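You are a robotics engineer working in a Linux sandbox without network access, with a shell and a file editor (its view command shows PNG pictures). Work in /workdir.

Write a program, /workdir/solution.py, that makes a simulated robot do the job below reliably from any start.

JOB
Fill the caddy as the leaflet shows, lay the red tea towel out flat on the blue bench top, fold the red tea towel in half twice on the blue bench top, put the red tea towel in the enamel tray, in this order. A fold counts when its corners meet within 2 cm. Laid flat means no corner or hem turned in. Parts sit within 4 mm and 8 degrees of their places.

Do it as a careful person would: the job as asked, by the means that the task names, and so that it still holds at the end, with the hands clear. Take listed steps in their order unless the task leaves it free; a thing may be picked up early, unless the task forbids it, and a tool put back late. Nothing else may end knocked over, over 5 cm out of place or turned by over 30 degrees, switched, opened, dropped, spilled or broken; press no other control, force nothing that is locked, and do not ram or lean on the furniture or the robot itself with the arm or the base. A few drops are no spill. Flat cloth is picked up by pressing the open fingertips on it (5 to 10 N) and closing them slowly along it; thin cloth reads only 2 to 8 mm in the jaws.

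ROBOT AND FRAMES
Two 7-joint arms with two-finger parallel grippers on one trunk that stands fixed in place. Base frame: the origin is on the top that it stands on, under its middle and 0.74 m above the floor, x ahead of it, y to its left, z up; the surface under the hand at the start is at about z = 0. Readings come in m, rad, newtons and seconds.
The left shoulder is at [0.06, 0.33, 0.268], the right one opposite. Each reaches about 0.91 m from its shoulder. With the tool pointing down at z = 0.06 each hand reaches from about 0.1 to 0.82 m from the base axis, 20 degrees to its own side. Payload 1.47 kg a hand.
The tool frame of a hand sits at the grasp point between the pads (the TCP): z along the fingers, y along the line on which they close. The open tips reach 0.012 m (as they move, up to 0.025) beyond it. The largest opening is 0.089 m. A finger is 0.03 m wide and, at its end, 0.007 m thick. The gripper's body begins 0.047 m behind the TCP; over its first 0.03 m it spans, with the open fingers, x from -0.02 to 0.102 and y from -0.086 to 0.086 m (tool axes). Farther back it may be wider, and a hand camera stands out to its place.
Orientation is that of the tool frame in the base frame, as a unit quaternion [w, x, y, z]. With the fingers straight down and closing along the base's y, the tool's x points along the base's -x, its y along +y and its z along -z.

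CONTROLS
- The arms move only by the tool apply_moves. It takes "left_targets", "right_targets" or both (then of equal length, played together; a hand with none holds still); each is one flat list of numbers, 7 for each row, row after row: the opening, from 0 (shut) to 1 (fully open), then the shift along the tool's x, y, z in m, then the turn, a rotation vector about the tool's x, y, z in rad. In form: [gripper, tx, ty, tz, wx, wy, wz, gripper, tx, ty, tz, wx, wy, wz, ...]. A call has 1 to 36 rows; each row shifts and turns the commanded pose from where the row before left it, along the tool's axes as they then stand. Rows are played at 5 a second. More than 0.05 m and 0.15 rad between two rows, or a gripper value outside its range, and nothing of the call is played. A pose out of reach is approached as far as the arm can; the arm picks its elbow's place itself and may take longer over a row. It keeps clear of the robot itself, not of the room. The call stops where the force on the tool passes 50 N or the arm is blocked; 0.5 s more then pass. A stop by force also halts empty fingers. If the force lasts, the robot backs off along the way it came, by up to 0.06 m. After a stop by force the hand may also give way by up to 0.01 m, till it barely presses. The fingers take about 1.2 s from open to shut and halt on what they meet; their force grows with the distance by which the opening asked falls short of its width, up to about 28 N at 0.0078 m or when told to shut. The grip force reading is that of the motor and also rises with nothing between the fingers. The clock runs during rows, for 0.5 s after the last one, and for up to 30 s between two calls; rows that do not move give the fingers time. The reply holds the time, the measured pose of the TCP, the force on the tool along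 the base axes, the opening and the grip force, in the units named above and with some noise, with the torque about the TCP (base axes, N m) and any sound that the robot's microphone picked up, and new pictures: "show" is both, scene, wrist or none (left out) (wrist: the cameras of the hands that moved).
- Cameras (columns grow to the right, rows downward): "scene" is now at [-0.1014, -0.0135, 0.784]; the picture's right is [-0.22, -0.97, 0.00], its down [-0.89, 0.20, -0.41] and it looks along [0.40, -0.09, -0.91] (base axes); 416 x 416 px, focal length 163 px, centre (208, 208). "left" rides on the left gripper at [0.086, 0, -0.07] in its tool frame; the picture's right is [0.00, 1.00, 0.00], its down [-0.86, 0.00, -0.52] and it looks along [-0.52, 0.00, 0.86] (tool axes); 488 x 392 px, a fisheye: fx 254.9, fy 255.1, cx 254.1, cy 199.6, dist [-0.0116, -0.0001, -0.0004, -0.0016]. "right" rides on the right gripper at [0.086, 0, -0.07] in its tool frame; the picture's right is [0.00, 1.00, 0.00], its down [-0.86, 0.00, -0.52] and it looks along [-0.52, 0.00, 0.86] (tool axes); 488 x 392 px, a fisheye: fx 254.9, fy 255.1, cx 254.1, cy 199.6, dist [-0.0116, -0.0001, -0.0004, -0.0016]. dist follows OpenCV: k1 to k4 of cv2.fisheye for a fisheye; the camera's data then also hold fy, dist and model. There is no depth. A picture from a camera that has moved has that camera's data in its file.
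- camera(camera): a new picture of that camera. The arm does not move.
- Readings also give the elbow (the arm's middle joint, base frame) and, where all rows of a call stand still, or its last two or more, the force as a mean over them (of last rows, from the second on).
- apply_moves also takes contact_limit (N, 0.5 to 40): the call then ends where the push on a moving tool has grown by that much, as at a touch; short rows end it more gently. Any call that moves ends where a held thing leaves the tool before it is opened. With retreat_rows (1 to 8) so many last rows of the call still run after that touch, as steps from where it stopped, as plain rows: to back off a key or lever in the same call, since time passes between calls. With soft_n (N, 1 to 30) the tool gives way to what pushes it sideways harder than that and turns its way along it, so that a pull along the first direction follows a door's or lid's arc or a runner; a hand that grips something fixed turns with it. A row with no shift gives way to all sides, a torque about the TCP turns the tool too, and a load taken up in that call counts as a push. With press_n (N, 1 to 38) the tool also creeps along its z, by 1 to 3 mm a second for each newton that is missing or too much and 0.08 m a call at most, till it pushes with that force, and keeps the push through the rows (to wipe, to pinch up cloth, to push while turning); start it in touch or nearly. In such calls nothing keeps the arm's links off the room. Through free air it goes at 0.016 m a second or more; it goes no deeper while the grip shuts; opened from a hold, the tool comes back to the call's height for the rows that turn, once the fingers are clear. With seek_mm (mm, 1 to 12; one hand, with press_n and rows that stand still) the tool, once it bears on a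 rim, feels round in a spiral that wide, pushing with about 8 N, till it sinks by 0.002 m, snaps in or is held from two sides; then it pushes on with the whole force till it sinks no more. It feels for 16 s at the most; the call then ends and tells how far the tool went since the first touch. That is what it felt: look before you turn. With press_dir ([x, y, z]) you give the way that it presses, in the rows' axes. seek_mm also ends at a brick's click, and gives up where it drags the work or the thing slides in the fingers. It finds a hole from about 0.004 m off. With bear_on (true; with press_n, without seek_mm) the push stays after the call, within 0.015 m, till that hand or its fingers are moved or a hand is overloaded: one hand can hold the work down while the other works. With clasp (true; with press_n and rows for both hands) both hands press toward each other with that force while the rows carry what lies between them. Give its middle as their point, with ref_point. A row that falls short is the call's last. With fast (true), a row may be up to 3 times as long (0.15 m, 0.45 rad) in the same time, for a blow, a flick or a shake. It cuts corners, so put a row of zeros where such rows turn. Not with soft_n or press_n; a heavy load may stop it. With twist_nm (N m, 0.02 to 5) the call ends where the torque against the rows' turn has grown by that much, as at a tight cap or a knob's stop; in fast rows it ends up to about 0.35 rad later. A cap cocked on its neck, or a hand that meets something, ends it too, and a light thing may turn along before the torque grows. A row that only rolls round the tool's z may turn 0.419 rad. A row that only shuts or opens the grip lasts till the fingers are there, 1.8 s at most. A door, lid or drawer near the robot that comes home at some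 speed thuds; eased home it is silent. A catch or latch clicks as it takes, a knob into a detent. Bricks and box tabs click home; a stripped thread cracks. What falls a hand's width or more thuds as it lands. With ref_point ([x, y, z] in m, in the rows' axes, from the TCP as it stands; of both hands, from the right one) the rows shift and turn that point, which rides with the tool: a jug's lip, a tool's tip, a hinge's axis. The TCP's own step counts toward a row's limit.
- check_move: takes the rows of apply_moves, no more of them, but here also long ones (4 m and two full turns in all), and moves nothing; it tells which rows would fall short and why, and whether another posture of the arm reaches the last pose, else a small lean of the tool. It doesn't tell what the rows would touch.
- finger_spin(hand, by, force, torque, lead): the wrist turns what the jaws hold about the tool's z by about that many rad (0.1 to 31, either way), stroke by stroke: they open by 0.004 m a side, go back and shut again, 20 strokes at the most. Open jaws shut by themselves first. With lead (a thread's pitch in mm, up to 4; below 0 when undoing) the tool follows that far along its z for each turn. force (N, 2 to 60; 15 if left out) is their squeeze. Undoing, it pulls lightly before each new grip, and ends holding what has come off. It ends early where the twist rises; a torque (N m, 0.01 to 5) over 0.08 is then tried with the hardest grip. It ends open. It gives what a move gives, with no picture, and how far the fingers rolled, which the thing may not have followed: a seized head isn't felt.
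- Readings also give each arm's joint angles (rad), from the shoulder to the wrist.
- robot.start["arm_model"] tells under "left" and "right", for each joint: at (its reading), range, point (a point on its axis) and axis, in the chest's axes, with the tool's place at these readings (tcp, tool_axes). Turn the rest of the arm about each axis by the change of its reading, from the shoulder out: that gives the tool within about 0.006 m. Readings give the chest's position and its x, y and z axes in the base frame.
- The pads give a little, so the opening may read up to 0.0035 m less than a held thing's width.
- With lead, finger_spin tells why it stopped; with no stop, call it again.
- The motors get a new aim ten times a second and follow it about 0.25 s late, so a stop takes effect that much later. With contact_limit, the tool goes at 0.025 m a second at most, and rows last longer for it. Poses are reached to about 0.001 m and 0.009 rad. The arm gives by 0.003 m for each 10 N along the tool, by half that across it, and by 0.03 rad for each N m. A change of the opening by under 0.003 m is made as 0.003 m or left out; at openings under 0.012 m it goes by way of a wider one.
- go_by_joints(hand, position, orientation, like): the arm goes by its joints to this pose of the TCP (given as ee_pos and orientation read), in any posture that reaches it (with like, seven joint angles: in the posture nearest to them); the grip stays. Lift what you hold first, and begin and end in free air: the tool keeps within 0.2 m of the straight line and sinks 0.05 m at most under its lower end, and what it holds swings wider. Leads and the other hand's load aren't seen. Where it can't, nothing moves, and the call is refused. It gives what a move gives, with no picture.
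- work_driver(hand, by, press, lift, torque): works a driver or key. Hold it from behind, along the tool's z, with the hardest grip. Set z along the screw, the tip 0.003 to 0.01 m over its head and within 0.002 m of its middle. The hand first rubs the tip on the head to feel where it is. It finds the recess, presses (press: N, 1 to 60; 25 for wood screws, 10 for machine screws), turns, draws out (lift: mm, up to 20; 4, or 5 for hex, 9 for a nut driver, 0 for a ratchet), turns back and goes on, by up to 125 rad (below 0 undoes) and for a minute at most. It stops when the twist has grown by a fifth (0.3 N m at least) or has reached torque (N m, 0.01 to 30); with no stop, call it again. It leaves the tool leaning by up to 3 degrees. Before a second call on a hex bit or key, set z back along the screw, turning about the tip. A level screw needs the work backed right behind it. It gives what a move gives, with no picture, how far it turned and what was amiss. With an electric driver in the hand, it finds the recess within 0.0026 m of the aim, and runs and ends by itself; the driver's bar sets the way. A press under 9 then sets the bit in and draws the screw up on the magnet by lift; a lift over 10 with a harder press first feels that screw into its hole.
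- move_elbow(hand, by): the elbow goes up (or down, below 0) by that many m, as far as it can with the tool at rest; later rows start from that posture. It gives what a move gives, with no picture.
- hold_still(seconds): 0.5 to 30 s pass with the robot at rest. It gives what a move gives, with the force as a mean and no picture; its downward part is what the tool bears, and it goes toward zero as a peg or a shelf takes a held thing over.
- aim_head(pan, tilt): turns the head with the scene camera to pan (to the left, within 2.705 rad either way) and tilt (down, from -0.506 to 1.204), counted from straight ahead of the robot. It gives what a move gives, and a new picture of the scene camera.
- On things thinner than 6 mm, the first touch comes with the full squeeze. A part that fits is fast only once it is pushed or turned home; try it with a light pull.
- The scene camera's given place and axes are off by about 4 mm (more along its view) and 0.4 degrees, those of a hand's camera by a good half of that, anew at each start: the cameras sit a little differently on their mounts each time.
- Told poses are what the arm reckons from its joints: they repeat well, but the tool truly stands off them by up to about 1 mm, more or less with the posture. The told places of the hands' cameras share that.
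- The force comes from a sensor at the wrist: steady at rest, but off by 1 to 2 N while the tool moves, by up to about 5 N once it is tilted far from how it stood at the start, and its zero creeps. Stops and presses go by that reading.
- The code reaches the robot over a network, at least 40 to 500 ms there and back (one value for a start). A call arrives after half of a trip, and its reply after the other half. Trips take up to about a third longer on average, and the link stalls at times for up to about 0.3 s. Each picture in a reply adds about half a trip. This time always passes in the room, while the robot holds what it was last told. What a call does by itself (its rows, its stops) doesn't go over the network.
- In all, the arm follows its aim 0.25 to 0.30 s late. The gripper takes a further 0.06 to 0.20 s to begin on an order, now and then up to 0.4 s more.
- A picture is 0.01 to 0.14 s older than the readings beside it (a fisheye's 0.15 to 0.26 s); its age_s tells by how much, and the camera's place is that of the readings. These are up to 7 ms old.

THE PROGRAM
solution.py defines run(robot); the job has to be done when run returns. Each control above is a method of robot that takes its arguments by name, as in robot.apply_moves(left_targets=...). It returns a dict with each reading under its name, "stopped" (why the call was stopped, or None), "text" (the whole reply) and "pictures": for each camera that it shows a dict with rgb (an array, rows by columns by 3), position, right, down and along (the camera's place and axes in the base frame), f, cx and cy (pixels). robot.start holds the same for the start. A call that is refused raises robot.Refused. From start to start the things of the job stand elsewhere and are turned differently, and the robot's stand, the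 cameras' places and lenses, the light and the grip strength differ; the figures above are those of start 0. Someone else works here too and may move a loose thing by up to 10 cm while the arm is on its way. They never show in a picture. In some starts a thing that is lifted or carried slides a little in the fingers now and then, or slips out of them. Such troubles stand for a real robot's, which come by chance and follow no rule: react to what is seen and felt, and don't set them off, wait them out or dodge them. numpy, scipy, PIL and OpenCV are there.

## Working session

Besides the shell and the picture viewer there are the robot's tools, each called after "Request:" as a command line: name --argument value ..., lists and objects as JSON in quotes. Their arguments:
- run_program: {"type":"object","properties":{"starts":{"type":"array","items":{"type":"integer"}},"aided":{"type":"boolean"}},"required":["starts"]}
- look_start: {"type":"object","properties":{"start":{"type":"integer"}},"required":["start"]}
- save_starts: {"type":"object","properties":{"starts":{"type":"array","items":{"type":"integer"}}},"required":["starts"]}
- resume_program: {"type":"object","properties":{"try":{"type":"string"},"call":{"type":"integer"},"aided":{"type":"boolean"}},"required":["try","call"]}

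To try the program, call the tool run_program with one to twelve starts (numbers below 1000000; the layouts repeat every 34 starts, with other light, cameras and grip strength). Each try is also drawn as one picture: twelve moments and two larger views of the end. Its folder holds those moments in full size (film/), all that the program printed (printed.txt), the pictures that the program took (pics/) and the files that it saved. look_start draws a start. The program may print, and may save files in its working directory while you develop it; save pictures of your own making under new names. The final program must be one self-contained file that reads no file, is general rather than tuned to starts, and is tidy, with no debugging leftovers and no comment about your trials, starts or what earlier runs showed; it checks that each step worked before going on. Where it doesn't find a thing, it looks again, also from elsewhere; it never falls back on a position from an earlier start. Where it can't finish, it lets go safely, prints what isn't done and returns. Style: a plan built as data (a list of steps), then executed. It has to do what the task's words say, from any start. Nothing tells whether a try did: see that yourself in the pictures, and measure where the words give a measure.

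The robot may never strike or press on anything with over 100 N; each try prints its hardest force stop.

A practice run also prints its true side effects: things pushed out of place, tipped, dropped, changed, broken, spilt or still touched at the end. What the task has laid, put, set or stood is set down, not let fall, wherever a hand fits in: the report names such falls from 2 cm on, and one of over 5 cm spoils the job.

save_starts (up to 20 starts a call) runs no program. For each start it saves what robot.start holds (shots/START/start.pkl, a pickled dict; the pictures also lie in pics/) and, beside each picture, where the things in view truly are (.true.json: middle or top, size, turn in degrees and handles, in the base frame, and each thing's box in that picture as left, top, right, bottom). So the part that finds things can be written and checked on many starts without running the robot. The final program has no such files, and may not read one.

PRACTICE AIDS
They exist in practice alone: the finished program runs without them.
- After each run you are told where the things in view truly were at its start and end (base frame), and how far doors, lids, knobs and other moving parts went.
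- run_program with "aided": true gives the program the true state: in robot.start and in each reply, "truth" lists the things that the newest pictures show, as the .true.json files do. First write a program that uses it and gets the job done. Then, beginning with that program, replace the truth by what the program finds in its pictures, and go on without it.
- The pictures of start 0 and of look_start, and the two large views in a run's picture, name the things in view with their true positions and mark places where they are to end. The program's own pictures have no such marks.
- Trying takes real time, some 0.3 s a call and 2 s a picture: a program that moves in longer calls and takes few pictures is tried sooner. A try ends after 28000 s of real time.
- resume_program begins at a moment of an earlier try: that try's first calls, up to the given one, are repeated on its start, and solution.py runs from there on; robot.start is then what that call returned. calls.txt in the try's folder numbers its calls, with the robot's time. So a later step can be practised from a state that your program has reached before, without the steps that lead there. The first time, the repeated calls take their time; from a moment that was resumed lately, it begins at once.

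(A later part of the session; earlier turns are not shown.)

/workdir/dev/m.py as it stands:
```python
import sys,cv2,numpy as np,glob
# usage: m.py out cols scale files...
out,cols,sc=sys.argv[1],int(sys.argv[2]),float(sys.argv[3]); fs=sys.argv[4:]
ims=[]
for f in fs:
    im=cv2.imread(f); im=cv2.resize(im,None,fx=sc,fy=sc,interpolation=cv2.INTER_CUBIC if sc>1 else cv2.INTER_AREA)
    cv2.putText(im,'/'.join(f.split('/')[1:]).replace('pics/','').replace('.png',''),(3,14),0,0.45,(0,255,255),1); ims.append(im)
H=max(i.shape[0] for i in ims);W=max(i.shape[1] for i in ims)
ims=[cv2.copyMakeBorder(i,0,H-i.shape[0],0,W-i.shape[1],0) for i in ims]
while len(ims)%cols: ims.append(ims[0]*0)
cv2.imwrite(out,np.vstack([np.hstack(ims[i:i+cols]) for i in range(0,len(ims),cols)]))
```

View /workdir/dev/v.png

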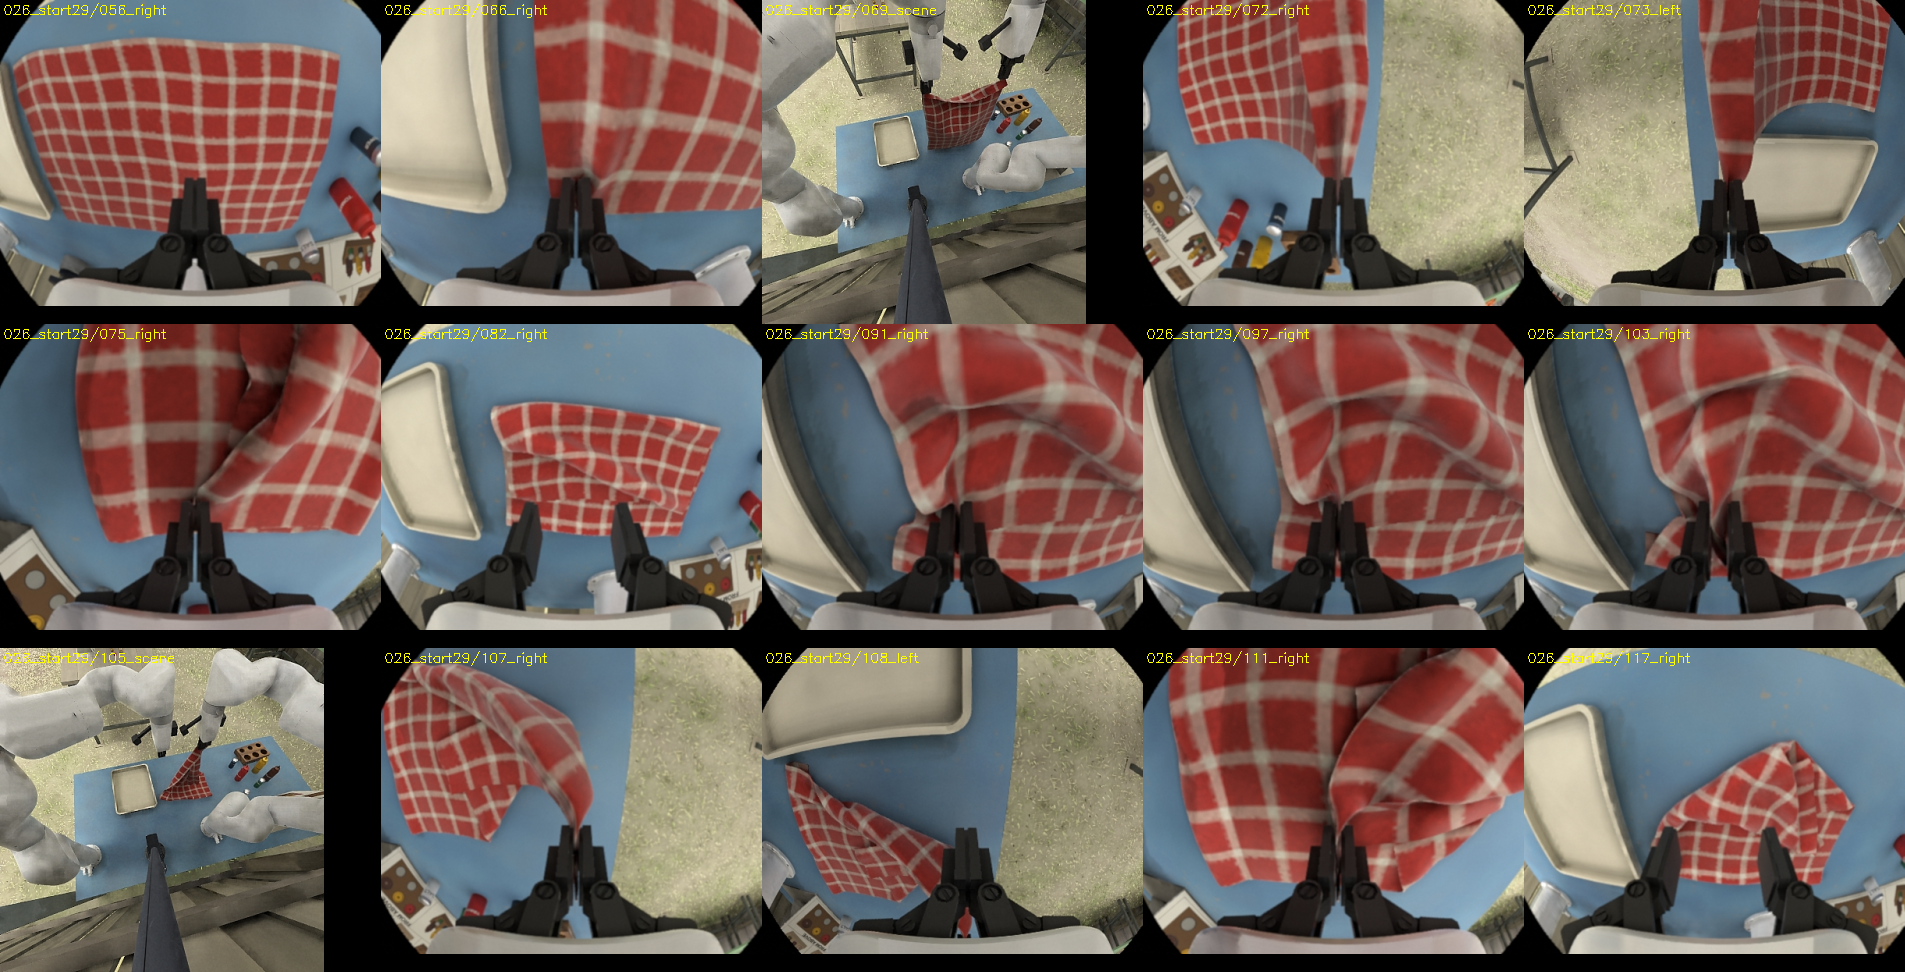

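```bash
cd /workdir && ls && ls dev && cat dev/base0.py
```

```text
dev
pics
runs
shots
solution.py
start0
base0.py
base1.py
kin.py
lay.png
m.py
m_left0.png
m_left1.png
m_left2.png
m_right0.png
m_right1.png
m_right2.png
m_scene0.png
m_scene1.png
m_scene2.png
mk.sh
mont.py
rect.py
show.sh
space.py
t1.py
tab.py
tab.txt
tab2.py
truth.pkl
v.png
v2.png
import numpy as np, cv2, pickle, time
from scipy.spatial.transform import Rotation as Rot
D=np.radians
OPEN=0.089
LOG=open('log.txt','w',buffering=1)
def log(*a): print(*a,file=LOG)
np.set_printoptions(precision=3,suppress=True)
def quat_R(q): return Rot.from_quat([q[1],q[2],q[3],q[0]]).as_matrix()
def down(yaw, tilt=0.0, roll=0.0):
    """tool z down, tool x along yaw; tilt>0 swings the fingers toward the tool's -x"""
    c,s=np.cos(yaw),np.sin(yaw)
    R=np.array([[c,s,0],[s,-c,0],[0,0,-1.]])
    return R@Rot.from_rotvec([0,-tilt,0]).as_matrix()@Rot.from_rotvec([roll,0,0]).as_matrix()
def yaw_of(R): return np.arctan2(R[0,1],-R[1,1])
SH={'left':np.array([0.06,0.33]),'right':np.array([0.06,-0.33])}
def wrap(a): return (a+np.pi)%(2*np.pi)-np.pi
class Bot:
    def __init__(s,robot):
        s.r=robot; s.last=robot.start; s.grip={h:min(1.0,s.last[h+'_gripper_width']/0.0888) for h in('left','right')}; s.log=[]
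        for h in s.grip:
            if s.last[h+'_finger_force']>5: s.grip[h]=0.0
    def pose(s,h): return np.array(s.last[h+'_ee_pos']),quat_R(s.last[h+'_orientation'])
    def truth(s): return {t['name']:t for t in s.last.get('truth',[])}
    def send(s,rows,**kw):
        n=len(next(iter(rows.values())))
        for i in range(0,n,36):
            s.last=s.r.apply_moves(**{h+'_targets':[float(v) for r in rr[i:i+36] for v in r] for h,rr in rows.items()},**kw)
            for l in s.last['text'].split('\n'):
                if not l.startswith(('left_','right_','clock','chest','head','left joints','right joints','hardest','stops so')): log('  >>',l)
            if s.last['stopped']: break
        for h in rows: log(' ',h,'at',s.last[h+'_ee_pos'],'F',s.last[h+'_ft_force'],'w',s.last[h+'_gripper_width'],s.last[h+'_finger_force'],'t',s.last['clock'],'elb',np.round(s.last[h+'_elbow'],2))
        return s.last
    def multi(s,paths,step=0.04,turn=0.14,**kw):
        cur={h:s.pose(h) for h in paths}; rows={h:[] for h in paths}
        for k in range(len(next(iter(paths.values())))):
            n=1
            for h in paths:
                p,R=cur[h]; q,Q=paths[h][k]
                n=int(max(n,np.ceil(np.linalg.norm(np.array(q)-p)/step),np.ceil(Rot.from_matrix(R.T@Q).magnitude()/turn)))
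            for h in paths:
                p,R=cur[h]; q,Q=paths[h][k]; q=np.array(q,float)
                w=Rot.from_matrix(R.T@Q).as_rotvec()/n; d=(q-p)/n; dR=Rot.from_rotvec(w).as_matrix()
                for i in range(n):
                    rows[h].append([s.grip[h],*(R.T@d),*w]); R=R@dR
                cur[h]=(q,Q)
        return s.send(rows,**kw)
    def go(s,h,*wps,**kw): return s.multi({h:wps},**kw)
    def goto(s,h,q,yaw,tilt=0,roll=0,**kw):
        p,R=s.pose(h); q=np.array(q,float)
        az=lambda p:np.arctan2(*(p[:2]-SH[h])[::-1])
        y0=yaw_of(R); a=wrap(y0-az(p)); b=wrap(yaw-az(q))
        y1=y0+(b-a)+wrap(az(q)-az(p))
        n=int(abs(y1-y0)//1.5)+1
        return s.go(h,*[(p+(q-p)*k/n,down(y0+(y1-y0)*k/n,tilt,roll)) for k in range(1,n+1)],**kw)
    def rel(s,h,d,**kw):
        p,R=s.pose(h); return s.go(h,(p+d,R),**kw)
    def jaws(s,hs,g,n=1,extra=0,**kw):
        hs=[hs] if isinstance(hs,str) else hs
        rows={h:[[s.grip[h]+(g-s.grip[h])*min(1,(i+1)/n),0,0,0,0,0,0] for i in range(n+extra)] for h in hs}
        for h in hs: s.grip[h]=g
        return s.send(rows,**kw)
    def look(s,c):
        r=s.r.camera(camera=c); s.log.append(r); s.last={**s.last,'truth':r.get('truth',[])}
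        t=s.truth().get('red tea towel')
        if t: log('  towel',t['own_corners'],t['lies_open'],t['top_z'])
        return r['pictures'][c]

    def az(s,h,p): return np.arctan2(*(np.array(p)[:2]-SH[h])[::-1])
    def goto2(s,tg,**kw):
        pl={};n=1
        for h,(q,yaw,*rest) in tg.items():
            p,R=s.pose(h); q=np.array(q,float)
            y0=yaw_of(R); a=wrap(y0-s.az(h,p)); b=wrap(yaw-s.az(h,q))
            y1=y0+(b-a)+wrap(s.az(h,q)-s.az(h,p)); n=max(n,int(abs(y1-y0)//1.5)+1); pl[h]=(p,q,y0,y1,rest)
        return s.multi({h:[(p+(q-p)*k/n,down(y0+(y1-y0)*k/n,*rest)) for k in range(1,n+1)] for h,(p,q,y0,y1,rest) in pl.items()},**kw)
    def pinch(s,tg,w=0.03,f=6,z=0.034):
        for h in tg: s.grip[h]=w/OPEN
        s.goto2({h:([*p[:2],0.08],y) for h,(p,y) in tg.items()})
        s.goto2({h:([*p[:2],z],y) for h,(p,y) in tg.items()},step=0.02)
        ws=[w]*6+list(np.arange(w-0.005,0.0125,-0.005))+[0,0]
        for h in tg: s.grip[h]=0
        return s.send({h:[[x/OPEN,0,0,0,0,0,0] for x in ws] for h in tg},press_n=f)
    def carry(s,hs,offs,**kw):
        P={h:s.pose(h) for h in hs}
        return s.multi({h:[(P[h][0]+np.array(o),P[h][1]) for o in offs] for h in hs},**kw)
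    def corners(s):
        return np.array(s.truth()['red tea towel']['own_corners'])
def unit(v): v=np.array(v,float); return v/np.linalg.norm(v)
def ang(v): return np.arctan2(v[1],v[0])
def rot2(v,a): return np.array([v[0]*np.cos(a)-v[1]*np.sin(a),v[0]*np.sin(a)+v[1]*np.cos(a)])
LR=['left','right']
```

```bash
cd /workdir && cut -c1-400 dev/base1.py && cat dev/mk.sh dev/show.sh
```

```text
def slide(b,tg,f=4,step=0.012):
    """tg: hand->(list of xy, list of yaw)"""
    for h in tg: b.grip[h]=0
    b.goto2({h:([*P[0],0.08],Y[0]) for h,(P,Y) in tg.items()})
    b.goto2({h:([*P[0],0.032],Y[0]) for h,(P,Y) in tg.items()},step=0.025)
    rows={h:[[0]*7]*5 for h in tg}
    n=int(max(np.linalg.norm(P[1]-P[0]) for P,Y in tg.values())/step)+1
    for h,(P,Y) in tg.items():
        for k in range(n):
            R=down(Y[0]+(Y[1]-Y[0])*k/n)
            rows[h]=rows[h]+[[0,*(R.T@np.array([*(P[1]-P[0]),0])/n),0,0,-(Y[1]-Y[0])/n]]
    b.send(rows,press_n=f)
    b.carry(list(tg),[[0,0,0.1]])
def frame(c):
    u=rot2(unit(c[1]-c[3]),-np.arctan2(0.31,0.45)); v=rot2(u,np.pi/2)
    return (c[1]+c[3])/2,u,v
def pin(b,h,p,yaw,f=8):
    b.grip[h]=0
    b.goto2({h:([*p,0.09],yaw)}); b.goto2({h:([*p,0.032],yaw)},step=0.025)
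    b.send({h:[[0]*7]*5},press_n=f,bear_on=True)
def overview(b,m):
    b.goto2({'left':([0.4,0.12,0.2],D(-30))})
    b.goto2({'right':([m[0]+0.02,m[1],0.22],D(0),D(-20))})
    b.look('right')
def flatten(b,M):
    c=b.corners()[:,:2]; m,u,v=frame(c)
    U=np.array([0,1.]);V=np.array([-1.,0]); da=ang(U)-ang(u)
    loc={'left':(0.11,0.105),'right':(-0.165,-0.105)}
    slide(b,{h:([m+a*u+e*v,M+a*U+e*V],[D(-20),D(-20)+da]) for h,(a,e) in loc.items()},step=0.006)
    b.look('right')
    c=b.corners()[:,:2]; m,u,v=frame(c)
    f2=m-0.225*u+0.155*v; n=unit(f2-c[2])
    pin(b,'left',c[2]-0.16*n,D(-25))
    slide(b,{'right':([c[2]+0.015*n,f2-0.025*n],[ang(n)+np.pi/2]*2)})
    b.look('right')
    b.carry(['left'],[[0,0,0.08]])
    c=b.corners()[:,:2]
    f0=m+0.225*u-0.155*v; n=unit(f0-c[0])
    pin(b,'right',c[0]-0.17*n,D(-20))
    slide(b,{'left':([c[0]+0.015*n,f0-0.03*n],[ang(n)-np.pi/2]*2)})
    b.carry(['right'],[[0,0,0.08]])
    overview(b,M)
def square(b,M):
    U=np.array([0,1.]);V=np.array([-1.,0])
    S=np.array([[1,-1],[1,1],[-1,1],[-1,-1]])
    tgt=np.array([M+0.225*s[0]*U+0.155*s[1]*V for s in S]); ins=np.array([-0.03*(s[0]*U+s[1]*V) for s in S])
    for i,j in[(1,3),(0,2)]:
        c=b.corners()[:,:2]
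        slide(b,{h:([c[k]+ins[k],tgt[k]+ins[k]],[D(-25)]*2) for h,k in(('left',i),('right',j))},step=0.006)
        b.look('right')
    overview(b,M)
def fold1(b,w=0.034,g=0.027,f=9,roll=0):
    c=b.corners()[:,:2]
    u=unit(c[0]+c[1]-c[2]-c[3]); v=rot2(u,np.pi/2)
    G={'left':c[1]-0.022*u-g*v,'right':c[2]+0.022*u-g*v}
    hem=g+w/2
    E={'left':c[0]-0.022*u+hem*v,'right':c[3]+0.022*u+hem*v}
    Y={'left':ang(-u),'right':ang(u)}
    b.goto2({h:([*G[h],0.15],Y[h]) for h in LR})
    b.pinch({h:(G[h],Y[h]) for h in LR},w=w,f=f)
    b.carry(LR,[[0.005,0,0.02]])
    b.look('right')
    s=0.155-g-w/2
    P=[(0.45,0.025+0.85*s),(0.6,0.025+0.8*s),(0.9,0.05),(1,0.032)]
    b.multi({h:[([*(G[h]+(E[h]-G[h])*t),z],down(Y[h])) for t,z in P] for h in LR},step=0.02)
    b.look('right')
    b.jaws(LR,0.045/OPEN,extra=1)
    b.look('right')
    b.carry(LR,[[0.0,0,0.08]],step=0.02)
    b.look('right')
    overview(b,c.mean(0)+[0.05,0])
def lay(b,hs,P0,d,L,yaw,z0=0.026,n=8,pic=True):
    """hanging length L below the fingertips; P0: hand->xy above the landing line; d direction of laying"""
    pts=[(0,z0+L+0.005),(0.02,z0+L-0.012),(0.05,z0+L-0.04),(L-0.02,z0+0.025),(L,z0+0.006)]
    b.multi({h:[([*(P0[h]+s*d),z],down(yaw[h])) for s,z in pts] for h in hs},step=0.015)
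def hang1(b,a=0.2,w=0.05,f=8,xe=0.32):
    c=b.corners()[:,:2]; m=c.mean(0)
    u=unit(c[0]+c[1]-c[2]-c[3]); v=rot2(u,np.pi/2)
    G={'left':m+a*u,'right':m-a*u}
    Y={'left':ang(-u if a>0.16 else u),'right':ang(u)}
    b.goto2({h:([*G[h],0.12],Y[h]) for h in LR})
    b.pinch({h:(G[h],Y[h]) for h in LR},w=w,f=f)
    b.carry(LR,[[0,0,0.02]])
    b.look('right')
    b.multi({h:[([*G[h],0.18],down(Y[h]))] for h in LR},step=0.02)
    b.look('right'); b.look('scene')
    P0={h:G[h]+v*(m[0]-xe) for h in LR}
    lay(b,LR,P0,-v,0.125,Y)
    b.look('right')
    b.jaws(LR,0.05/OPEN,extra=1)
    b.look('right')
    b.carry(LR,[[0.0,0,0.08]],step=0.02)
    b.look('right')
    b.goto2({'left':([0.4,0.12,0.2],D(-30))})
    b.goto2({'right':([0.45,m[1],0.2],D(0),D(0))})
    b.look('right')
def rolled(yaw,d,rho):
    """fingers swing back against direction d"""
    return Rot.from_rotvec(rho*np.array([-d[1],d[0],0])).as_matrix()@down(yaw)
def lay(b,hs,P1,d,L,yaw,drag=0.05,rho=0,zend=0.034,z0=0.026,step=0.015):
    """P1: hand->xy at the end"""
    T=L+drag
    b.multi({h:[([*(P1[h]-T*d),z0+L+0.02],down(yaw[h]))] for h in hs},step=0.025)
    pts=[(0.03,z0+L-0.02,0),(0.065,z0+L-0.05,0.3),(T-0.04,zend+0.015,1),(T,zend,1)]
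    b.multi({h:[([*(P1[h]-(T-s)*d),z],rolled(yaw[h],d,rho*k)) for s,z,k in pts] for h in hs},step=step)
def hang1(b,a=0.2,w=0.05,f=8,xe=0.48,bias=0,sg=1,**kw):
    c=b.corners()[:,:2]; m=c.mean(0)
    u=unit(c[0]+c[1]-c[2]-c[3]); v=rot2(u,np.pi/2)
    G={'left':m+a*u+bias*v,'right':m-a*u+bias*v}
    Y={'left':ang(-u if a>0.16 else u),'right':ang(u)}
    b.goto2({h:([*G[h],0.12],Y[h]) for h in LR})
    b.pinch({h:(G[h],Y[h]) for h in LR},w=w,f=f)
    b.carry(LR,[[0,0,0.02]])
    b.multi({h:[([*G[h],0.18],down(Y[h]))] for h in LR},step=0.02)
    b.look('right')
    P1={h:G[h]+v*(G[h][0]-xe)*0+v*(m[0]-xe) for h in LR}
    lay(b,LR,P1,-v*sg,0.135,Y,**kw)
    b.look('right')
    b.jaws(LR,0.04/OPEN,extra=1)
    b.carry(LR,[[0.03*sg,0,0.01],[0.03*sg,0,0.08]],step=0.02)
    b.look('right')
    b.goto2({'left':([0.4,0.12,0.2],D(-30))})
    b.goto2({'right':([0.42,m[1],0.2],D(0),D(0))})
    b.look('right')
def unpinch(b,hs,w,f=4):
    ws=[0]*3+list(np.arange(0.014,w,0.008))+[w,w]
    for h in hs: b.grip[h]=w/OPEN
    b.send({h:[[x/OPEN,0,0,0,0,0,0] for x in ws] for h in hs},press_n=f)
    b.carry(hs,[[0,0,0.03]])
def pinch2(b,tg,w,f,dw=0.005):
    for h in tg: b.grip[h]=w/OPEN
    b.goto2({h:([*p[:2],0.045],y) for h,(p,y) in tg.items()})
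    b.goto2({h:([*p[:2],0.032],y) for h,(p,y) in tg.items()},step=0.02)
    ws=[w]*5+list(np.arange(w-dw,0.0125,-dw))+[0,0]
    for h in tg: b.grip[h]=0
    return b.send({h:[[x/OPEN,0,0,0,0,0,0] for x in ws] for h in tg},press_n=f)
def stat(b,trials,a=0.2):
    first=True
    for w,f,bias in trials:
        c=b.corners()[:,:2]
        G={};Y={};V={}
        for h,(i,j,sg) in{'left':(0,1,-1),'right':(3,2,1)}.items():
            v=unit(c[j]-c[i]); u=rot2(v,-np.pi/2); V[h]=v
            G[h]=(c[i]+c[j])/2+sg*(0.225-a)*u+bias*v; Y[h]=ang(sg*u)
        if first: b.goto2({h:([*G[h],0.12],Y[h]) for h in LR}); first=False
        pinch2(b,{h:(G[h],Y[h]) for h in LR},w,f)
        b.carry(LR,[[0,0,0.012]])
        b.look('right'); c2=b.corners()[:,:2]; o=[]
        for h,(i,j) in{'left':(0,1),'right':(3,2)}.items():
            p=b.pose(h)[0][:2]
            o.append('%s len0 %.0f far %.0f near %.0f diff %.0f w %.1f F %.0f'%(h,1000*np.linalg.norm(c[i]-c[j]),1000*(p-c2[i])@V[h],1000*(c2[j]-p)@V[h],1000*(c2[j]+c2[i]-2*p)@V[h],1000*b.last[h+'_gripper_width'],b.last[h+'_finger_force']))
        log('STAT',w,f,bias,' | '.join(o))
        b.carry(LR,[[0,0,-0.01]])
        unpinch(b,LR,0.07); b.look('right')
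def pinch2(b,tg,w,f,dw=0.005,z=0.032):
    for h in tg: b.grip[h]=w/OPEN
    b.goto2({h:([*p[:2],z+0.02],y) for h,(p,y) in tg.items()})
    b.goto2({h:([*p[:2],z],y) for h,(p,y) in tg.items()},step=0.02)
    n=int(np.ceil((w-0.018)/dw))
    ws=[w]*5+list(np.linspace(w,0.018,n+1)[1:])+[0,0]
    for h in tg: b.grip[h]=0
    return b.send({h:[[x/OPEN,0,0,0,0,0,0] for x in ws] for h in tg},press_n=f)
def gaps(b):
    c=b.corners(); d=lambda i,j:round(1000*np.linalg.norm(c[i]-c[j]))
    log('GAPS 01',d(0,1),'32',d(3,2),'03',d(0,3),'12',d(1,2),'02',d(0,2),'13',d(1,3))
def hang1(b,a=0.2,w=0.037,f=9,xe=0.48):
    c=b.corners()[:,:2]; m=c.mean(0)
    u=unit(c[0]+c[1]-c[2]-c[3]); v=rot2(u,np.pi/2)
    IJ={'left':(0,1,-1),'right':(3,2,1)}
    G={h:(c[i]+c[j])/2+sg*(0.225-a)*u for h,(i,j,sg) in IJ.items()}
    Y={'left':ang(-u),'right':ang(u)}
    b.goto2({h:([*G[h],0.12],Y[h]) for h in LR})
    todo=list(LR)
    for k in range(4):
        pinch2(b,{h:(G[h],Y[h]) for h in todo},w,f)
        b.carry(todo,[[0,0,0.012]]); b.look('right'); c=b.corners()[:,:2]; bad=[]
        for h in todo:
            i,j,sg=IJ[h]; df=(c[i]+c[j]-2*b.pose(h)[0][:2])@v; log('STAT',h,round(df*1000),b.last[h+'_gripper_width'])
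            if abs(df)>0.014 or b.last[h+'_gripper_width']<0.001: bad.append(h); G[h]=G[h]+v*np.clip(df*0.25,-0.006,0.006)
        todo=bad
        if not todo: break
        b.jaws(todo,0.05/OPEN,extra=1)
    b.multi({h:[([*G[h],0.19],down(Y[h]))] for h in LR},step=0.02)
    b.look('right')
    P1={h:G[h]+v*(m[0]-xe) for h in LR}
    lay(b,LR,P1,-v,0.14,Y,drag=0.04)
    b.jaws(LR,0.04/OPEN,extra=1)
    b.carry(LR,[[0.03,0,0.01],[0.03,0,0.08]],step=0.02)
    b.goto2({'left':([0.4,0.25,0.2],D(-30))})
    b.goto2({'right':([0.42,m[1],0.2],D(0),D(0))})
    b.look('right'); gaps(b)
def hang2(b,w=0.04,f=9,xe=0.29):
    c=b.corners()[:,:2]
    u=unit(c[0]+c[1]-c[2]-c[3]); v=rot2(u,np.pi/2)
    G=c.mean(0)-0.075*v; Y=ang(-v); h='right'
    pinch2(b,{h:(G,Y)},w,f,z=0.035); b.carry([h],[[0,0,0.012]]); b.look(h); c=b.corners()[:,:2]
    log('STAT2',np.round((c-b.pose(h)[0][:2])@u*1000),b.last[h+'_gripper_width'])
    b.go(h,([*G,0.27],down(Y)),step=0.02); b.look('scene')
    P1=np.array([xe,G[1]]); d=np.array([-1.,0])
    b.go(h,([xe+0.25,G[1],0.27],down(D(90))),step=0.02,turn=0.08); b.look('scene')
    lay(b,[h],{h:P1},d,0.21,{h:D(90)},drag=0.04,zend=0.037)
    b.look(h)
    b.jaws(h,0.045/OPEN,extra=1)
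    b.carry([h],[[-0.03,0,0.01],[-0.03,0,0.05]],step=0.02)
    b.goto2({'right':([0.42,G[1],0.16],D(0),D(0))})
    b.look('right'); gaps(b)
def pairpose(c,z,a,d,t):
    """centre c, direction a from right hand to left, spacing d, lean t apart"""
    e=np.array([np.cos(a),np.sin(a)])
    return {'left':([*(c+e*d/2),z],a,t),'right':([*(c-e*d/2),z],a+np.pi,t)}
def under1(b,w=0.038,f=10,g=0.026,xl=0.5,ins=0.022,rel=0.034,ahead=0.04):
    c=b.corners()[:,:2]
    u=unit(c[0]+c[1]-c[2]-c[3]); v=rot2(u,np.pi/2)
    G={'left':c[0]-ins*u+g*v,'right':c[3]+ins*u+g*v}
    Y={'left':ang(-u),'right':ang(u)}
    b.goto2({h:([*G[h],0.12],Y[h]) for h in LR})
    todo=list(LR)
    for k in range(3):
        pinch2(b,{h:(G[h],Y[h]) for h in todo},w+0.003*k,f)
        b.carry(todo,[[0,0,0.012]]); b.look('right')
        log('STAT',[b.last[h+'_gripper_width'] for h in LR])
        todo=[h for h in todo if b.last[h+'_gripper_width']<0.001]
        if not todo: break
    def path(pts,step): b.multi({h:[([x,G[h][1],z],down(Y[h])) for x,z in pts] for h in LR},step=step)
    L=0.31-g-w/2
    path([(G['left'][0]-0.08,0.2),(xl,0.026+L+0.02)],0.025); b.look('scene')
    path([(xl-0.03,0.026+L-0.015),(xl-0.1,0.026+L-0.07),(xl-0.19,0.026+L-0.14)],0.015); b.look('right')
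    c=b.corners()[:,:2]
    E={'left':c[1]-ins*u+ahead*v,'right':c[2]+ins*u+ahead*v}
    S={h:b.pose(h)[0] for h in LR}
    b.multi({h:[([*(S[h][:2]+(E[h]-S[h][:2])*t),z],down(Y[h])) for t,z in((0.35,S[h][2]-0.04),(0.8,0.06),(1,rel))] for h in LR},step=0.015)
    b.look('right')
    b.jaws(LR,0.055/OPEN,extra=1); b.look('right')
    b.carry(LR,[[0.0,0,0.08]],step=0.02)
    b.goto2({'left':([0.4,0.25,0.2],D(-30))})
    b.goto2({'right':([0.42,-0.3,0.2],D(0),D(0))})
    b.look('right'); gaps(b)
def smooth_release(b,d,f=3,w=0.045,hs=LR):
    rows={}
    for h in hs:
        R=b.pose(h)[1]; ws=[0,0,0,0]+list(np.linspace(0.015,w,6))+[w]; pw=0; rows[h]=[]
        for x in ws:
            rows[h].append([x/OPEN,*(R.T@np.array([*(d*(x-pw)/2),0])),0,0,0]); pw=x
        b.grip[h]=w/OPEN
    b.send(rows,press_n=f)
    b.carry(hs,[[0,0,0.08]],step=0.02)
def grab(b,G,Y,w,f,need,z=0.032):
    todo=list(G)
    for k in range(3):
        pinch2(b,{h:(G[h],Y[h]) for h in todo},w+0.003*k,f,z=z)
        b.carry(todo,[[0,0,0.012]]); b.look('right')
        log('STAT',[b.last[h+'_gripper_width'] for h in G])
        todo=[h for h in todo if b.last[h+'_gripper_width']<need]
        if not todo: break
def under1(b,w=0.038,f=10,g=0.026,xl=0.5,ins=0.022,ahead=0.036):
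    c=b.corners()[:,:2]
    u=unit(c[0]+c[1]-c[2]-c[3]); v=rot2(u,np.pi/2)
    G={'left':c[0]-ins*u+g*v,'right':c[3]+ins*u+g*v}
    Y={'left':ang(-u),'right':ang(u)}
    b.goto2({h:([*G[h],0.12],Y[h]) for h in LR})
    grab(b,G,Y,w,f,0.001)
    def path(pts,step): b.multi({h:[([x,G[h][1],z],down(Y[h])) for x,z in pts] for h in LR},step=step)
    L=0.31-g-w/2
    path([(G['left'][0]-0.08,0.2),(xl,0.026+L+0.02)],0.025)
    path([(xl-0.03,0.026+L-0.015),(xl-0.1,0.026+L-0.07),(xl-0.19,0.026+L-0.14)],0.015); b.look('right')
    c=b.corners()[:,:2]
    E={'left':c[1]-ins*u+ahead*v,'right':c[2]+ins*u+ahead*v}
    S={h:b.pose(h)[0] for h in LR}
    b.multi({h:[([*(S[h][:2]+(E[h]-S[h][:2])*t),z],down(Y[h])) for t,z in((0.35,S[h][2]-0.04),(0.8,0.06),(1,0.034))] for h in LR},step=0.015)
    b.look('right')
    smooth_release(b,-v)
    b.goto2({'left':([0.4,0.1,0.2],D(-30))})
    b.goto2({'right':([0.42,-0.3,0.2],D(0),D(0))})
    b.look('right'); gaps(b)
def pair(b,pts,step=0.025,turn=0.14,d=0.122,t=D(4)):
    P=[pairpose(np.array(p[:2]),p[2],p[3],d,t) for p in pts]
    b.multi({h:[(q[h][0],down(q[h][1],t)) for q in P] for h in LR},step=step,turn=turn)
def under2(b,w=0.045,f=12,g=0.03,xl=0.28,yc=-0.19,ahead=0.04):
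    c=b.corners()[:,:2]
    u=unit(c[0]+c[1]-c[2]-c[3]); v=rot2(u,np.pi/2); a=ang(-v)
    m=(c[0]+c[1])/2+0.075*v-g*u
    b.goto2({'left':([0.5,0.1,0.15],a)}); b.goto2({'right':([0.36,-0.33,0.15],a+np.pi)})
    b.goto2(pairpose(m,0.1,a,0.16,0))
    P=pairpose(m,0.1,a,0.122,0)
    grab(b,{h:np.array(P[h][0][:2]) for h in LR},{h:P[h][1] for h in LR},w,f,0.0035,z=0.036)
    L=0.45-g-w/2; Z=0.026+L
    pair(b,[(m[0],m[1]-0.1,0.2,a),(m[0]-0.03,yc,Z+0.025,D(45)),(xl-0.01,yc,Z+0.025,D(90))],turn=0.08); b.look('scene')
    pair(b,[(xl+0.02,yc,Z-0.015,D(90)),(xl+0.09,yc,Z-0.07,D(90)),(xl+0.25,yc,Z-0.21,D(90))],step=0.015); b.look('right'); b.look('scene')
    c=b.corners()[:,:2]; e=(c[2]+c[3])/2+[ahead,0.075*0]; 
    x0=xl+0.25; z0=Z-0.21; ye=e[1]-0.075
    pair(b,[(x0+(e[0]-x0)*t,yc+(ye-yc)*t,z,D(90)) for t,z in((0.35,z0-0.06),(0.85,0.065),(1,0.038))],step=0.015); b.look('right')
    smooth_release(b,np.array([-1.,0]),w=0.05)
    b.goto2({'left':([0.4,0.15,0.2],D(90))})
    b.goto2({'right':([0.42,yc,0.16],D(0),D(0))})
    b.look('right'); gaps(b)
def jl(b,h,tag=''):
    e=np.array(b.last[h+'_elbow']); p=b.pose(h)[0]; a=b.az(h,p); r=e[:2]-SH[h]
    log('J',tag,h,np.round(p,2),'j',np.round(np.degrees(b.last[h+'_joint angles'])).astype(int),'elb',np.round(e,2),'side %.2f'%(r@[-np.sin(a),np.cos(a)]))

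MODEL={'arm_model': {'left': {'at': [0.65345, 0.30875, 0.14556, 1.65597, -0.04555, 1.18141, -2.33001], 'range': [[-3.05433, 3.05433], [-2.02458, 2.05949], [-3.05433, 3.05433], [-0.05236, 3.15905], [-3.05433, 3.05433], [-1.65806, 3.10669], [-3.05433, 3.05433]], 'point': [[0.06, 0.33, 0.0], [0.06, 0.33, 0.0], [0.1307, 0.2759, 0.2792], [0.1654, 0.2397, 0.2634], [0.4066, -0.0085, 0.2047], [0.4066, -0.
class Arm:
    def __init__(s,start,h):
        m=start['arm_model'][h]; o=np.array(start['chest position'])
        s.q0=np.array(m['at']); s.ax=np.array(m['axis']); s.ax/=np.linalg.norm(s.ax,axis=1)[:,None]; s.pt=np.array(m['point'])+o
        s.tcp=np.array(m['tcp'])+o; s.R=np.array(m['tool_axes']).T; s.lim=np.array(m['range']); s.h=h
    def fk(s,q):
        T=Rot.from_rotvec(s.ax*(q-s.q0)[:,None]).as_matrix(); R=np.eye(3); t=np.zeros(3); P=[];A=[]
        for k in range(7):
            P.append(R@s.pt[k]+t); A.append(R@s.ax[k])
            t=t+R@(s.pt[k]-T[k]@s.pt[k]); R=R@T[k]
        return R@s.tcp+t,R@s.R,np.array(P),np.array(A)
    def step(s,q,p,R,fix3=False):
        for i in range(30):
            p0,R0,P,A=s.fk(q); e=np.r_[p-p0,Rot.from_matrix(R@R0.T).as_rotvec()]
            if np.abs(e).max()<3e-4: return q
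            J=np.vstack([np.cross(A,p0-P).T,A.T])
            if fix3: J[:,2]=0
            d=J.T@np.linalg.solve(J@J.T+1e-4*np.eye(6),e); q=q+d*min(1,0.3/np.abs(d).max())
        return None
    def upright(s,p,R):
        az=np.arctan2(p[1]-s.pt[0,1],p[0]-s.pt[0,0]); sg=1 if s.h=='right' else -1
        yaw=np.arctan2(R[0,1],-R[1,1]); rel=(yaw-az+np.pi)%(2*np.pi)-np.pi
        return s.step(np.array([sg*az,0.1,0,2.0,0,1.1,-sg*rel]),p,R,True)

A={h:Arm(MODEL,h) for h in LR}
def travel(b,h,p,yaw,tilt=0):
    R=down(yaw,tilt); q=A[h].upright(np.array(p,float),R); x,y,z,w=Rot.from_matrix(R).as_quat()
    b.last=b.r.go_by_joints(hand=h,position=[float(v) for v in p],orientation=[w,x,y,z],like=[float(v) for v in q]); jl(b,h,'travel t%.0f'%b.last['clock'])
def duo(b,pts,d,yl,yr,step=0.025,turn=0.09):
    """pts: (x,y,z,a,roll of right)"""
    pl,pr=b.pose('left')[0],b.pose('right')[0]; a0=ang(pl-pr); a0=a0+round((pts[0][3]-a0)/(2*np.pi))*2*np.pi
    pts=np.array([[*(pl+pr)/2,a0,getattr(b,'roll',0)]]+[list(p) for p in pts],float); Q=[]; b.roll=pts[-1][4]
    for a,c in zip(pts,pts[1:]):
        n=int(abs(c[3]-a[3])//D(15))+1; Q+=[a+(c-a)*k/n for k in range(1,n+1)]
    P={h:[] for h in LR}
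    for x,y,z,a,r in Q:
        e=np.array([np.cos(a),np.sin(a)])
        P['left'].append(([x+e[0]*d/2,y+e[1]*d/2,z],down(a+yl)))
        P['right'].append(([x-e[0]*d/2,y-e[1]*d/2,z],Rot.from_rotvec(r*np.array([*e,0])).as_matrix()@down(a+yr)))
    b.multi(P,step=step,turn=turn)
    for h in LR: jl(b,h)
def bring(b,E,zs):
    S={h:b.pose(h) for h in LR}
    b.multi({h:[([*(S[h][0][:2]+(E[h]-S[h][0][:2])*t),z],S[h][1]) for t,z in zs] for h in LR},step=0.015)
def op1(b,w=0.038,f=10,g=0.026,ins=0.022,xl=0.29,ahead=0.036):
    c=b.corners()[:,:2]; e=unit(c[0]-c[1]); n=rot2(e,np.pi/2); a=ang(e)
    G={'left':c[0]-ins*e-g*n,'right':c[1]+ins*e-g*n}; Y={'left':a+np.pi,'right':a}
    for h in LR: travel(b,h,[*G[h],0.12],Y[h])
    grab(b,G,Y,w,f,0.001); d=np.linalg.norm(G['left']-G['right'])
    L=0.45-g-w/2; Z=0.026+L; y=-0.245
    duo(b,[(0.39,-0.17,0.13,D(25),0),(0.39,-0.2,0.25,D(60),0),(0.36,-0.23,0.40,D(90),D(10)),(xl-0.01,y,Z+0.025,D(90),D(15))],d,np.pi,0); b.look('scene')
    duo(b,[(xl+0.02,y,Z-0.015,D(90),D(15)),(xl+0.09,y,Z-0.07,D(90),D(10)),(xl+0.25,y,Z-0.21,D(90),0)],d,np.pi,0,step=0.015); b.look('right'); b.look('left')
    c=b.corners()[:,:2]; m=(c[3]+c[2])/2; e=unit(c[3]-c[2]); n=rot2(e,np.pi/2)
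    bring(b,{'left':m+d/2*e-ahead*n,'right':m-d/2*e-ahead*n},((0.35,Z-0.27),(0.85,0.06),(1,0.034))); b.look('right')
    smooth_release(b,n)
    travel(b,'left',[0.4,0.15,0.2],D(-30)); travel(b,'right',[0.42,y,0.18],0)
    b.look('right'); gaps(b)
def op2(b,w=0.042,f=12,g=0.028,ins=0.022,xl=0.36,ahead=0.04):
    c=b.corners()[:,:2]; e=rot2(unit(c[0]+c[3]-c[1]-c[2]),-np.pi/2); n=rot2(e,np.pi/2); a=ang(e); k=(c[0]+c[3])/2
    d=0.178; G={'left':k+(ins+d)*e-g*n,'right':k+ins*e-g*n}; Y={'left':a,'right':a}
    travel(b,'right',[G['right'][0],G['right'][1]-0.05,0.12],a); travel(b,'left',[*G['left'],0.12],a)
    grab(b,G,Y,w,f,0.0035,z=0.036)
    L=0.31-g-w/2; Z=0.026+L; y=-0.21
    duo(b,[(0.43,-0.15,0.15,D(20),0),(0.42,-0.17,Z+0.02,D(60),0),(xl-0.01,y,Z+0.025,D(90),0)],d,0,0); b.look('scene')
    duo(b,[(xl+0.02,y,Z-0.015,D(90),0),(xl+0.09,y,Z-0.07,D(90),0),(xl+0.18,y,Z-0.14,D(90),0)],d,0,0,step=0.015); b.look('right'); b.look('left')
    c=b.corners()[:,:2]; k=(c[1]+c[2])/2; e=np.array([0,1.]); n=rot2(e,np.pi/2)
    bring(b,{'left':k+(ins+d)*e-ahead*n,'right':k+ins*e-ahead*n},((0.35,Z-0.18),(0.8,0.065),(1,0.038))); b.look('right')
    smooth_release(b,n,w=0.05)
    travel(b,'left',[0.4,0.15,0.2],D(-30)); travel(b,'right',[0.45,y,0.15],0)
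    b.look('right'); gaps(b)
#!/bin/bash
# mk.sh 'body lines'
cd /workdir; cat dev/base0.py dev/base1.py > solution.py
{ echo 'def run(robot):'; echo '    b=Bot(robot); b.look("right")'; for l in "$@"; do echo "    $l"; done; } >> solution.py
#!/bin/bash
# show.sh N cols scale : montage of program pictures of the last N runs, and logs
cd /workdir; RS=$(ls -dt runs/* | head -${1:-1} | sort)
for R in $RS; do echo == $R; grep -E "${4:-.}" $R/log.txt; done
python3 dev/m.py dev/v.png ${2:-4} ${3:-1} $(for R in $RS; do ls $R/pics/*.png | grep -v /000_; done); date
```

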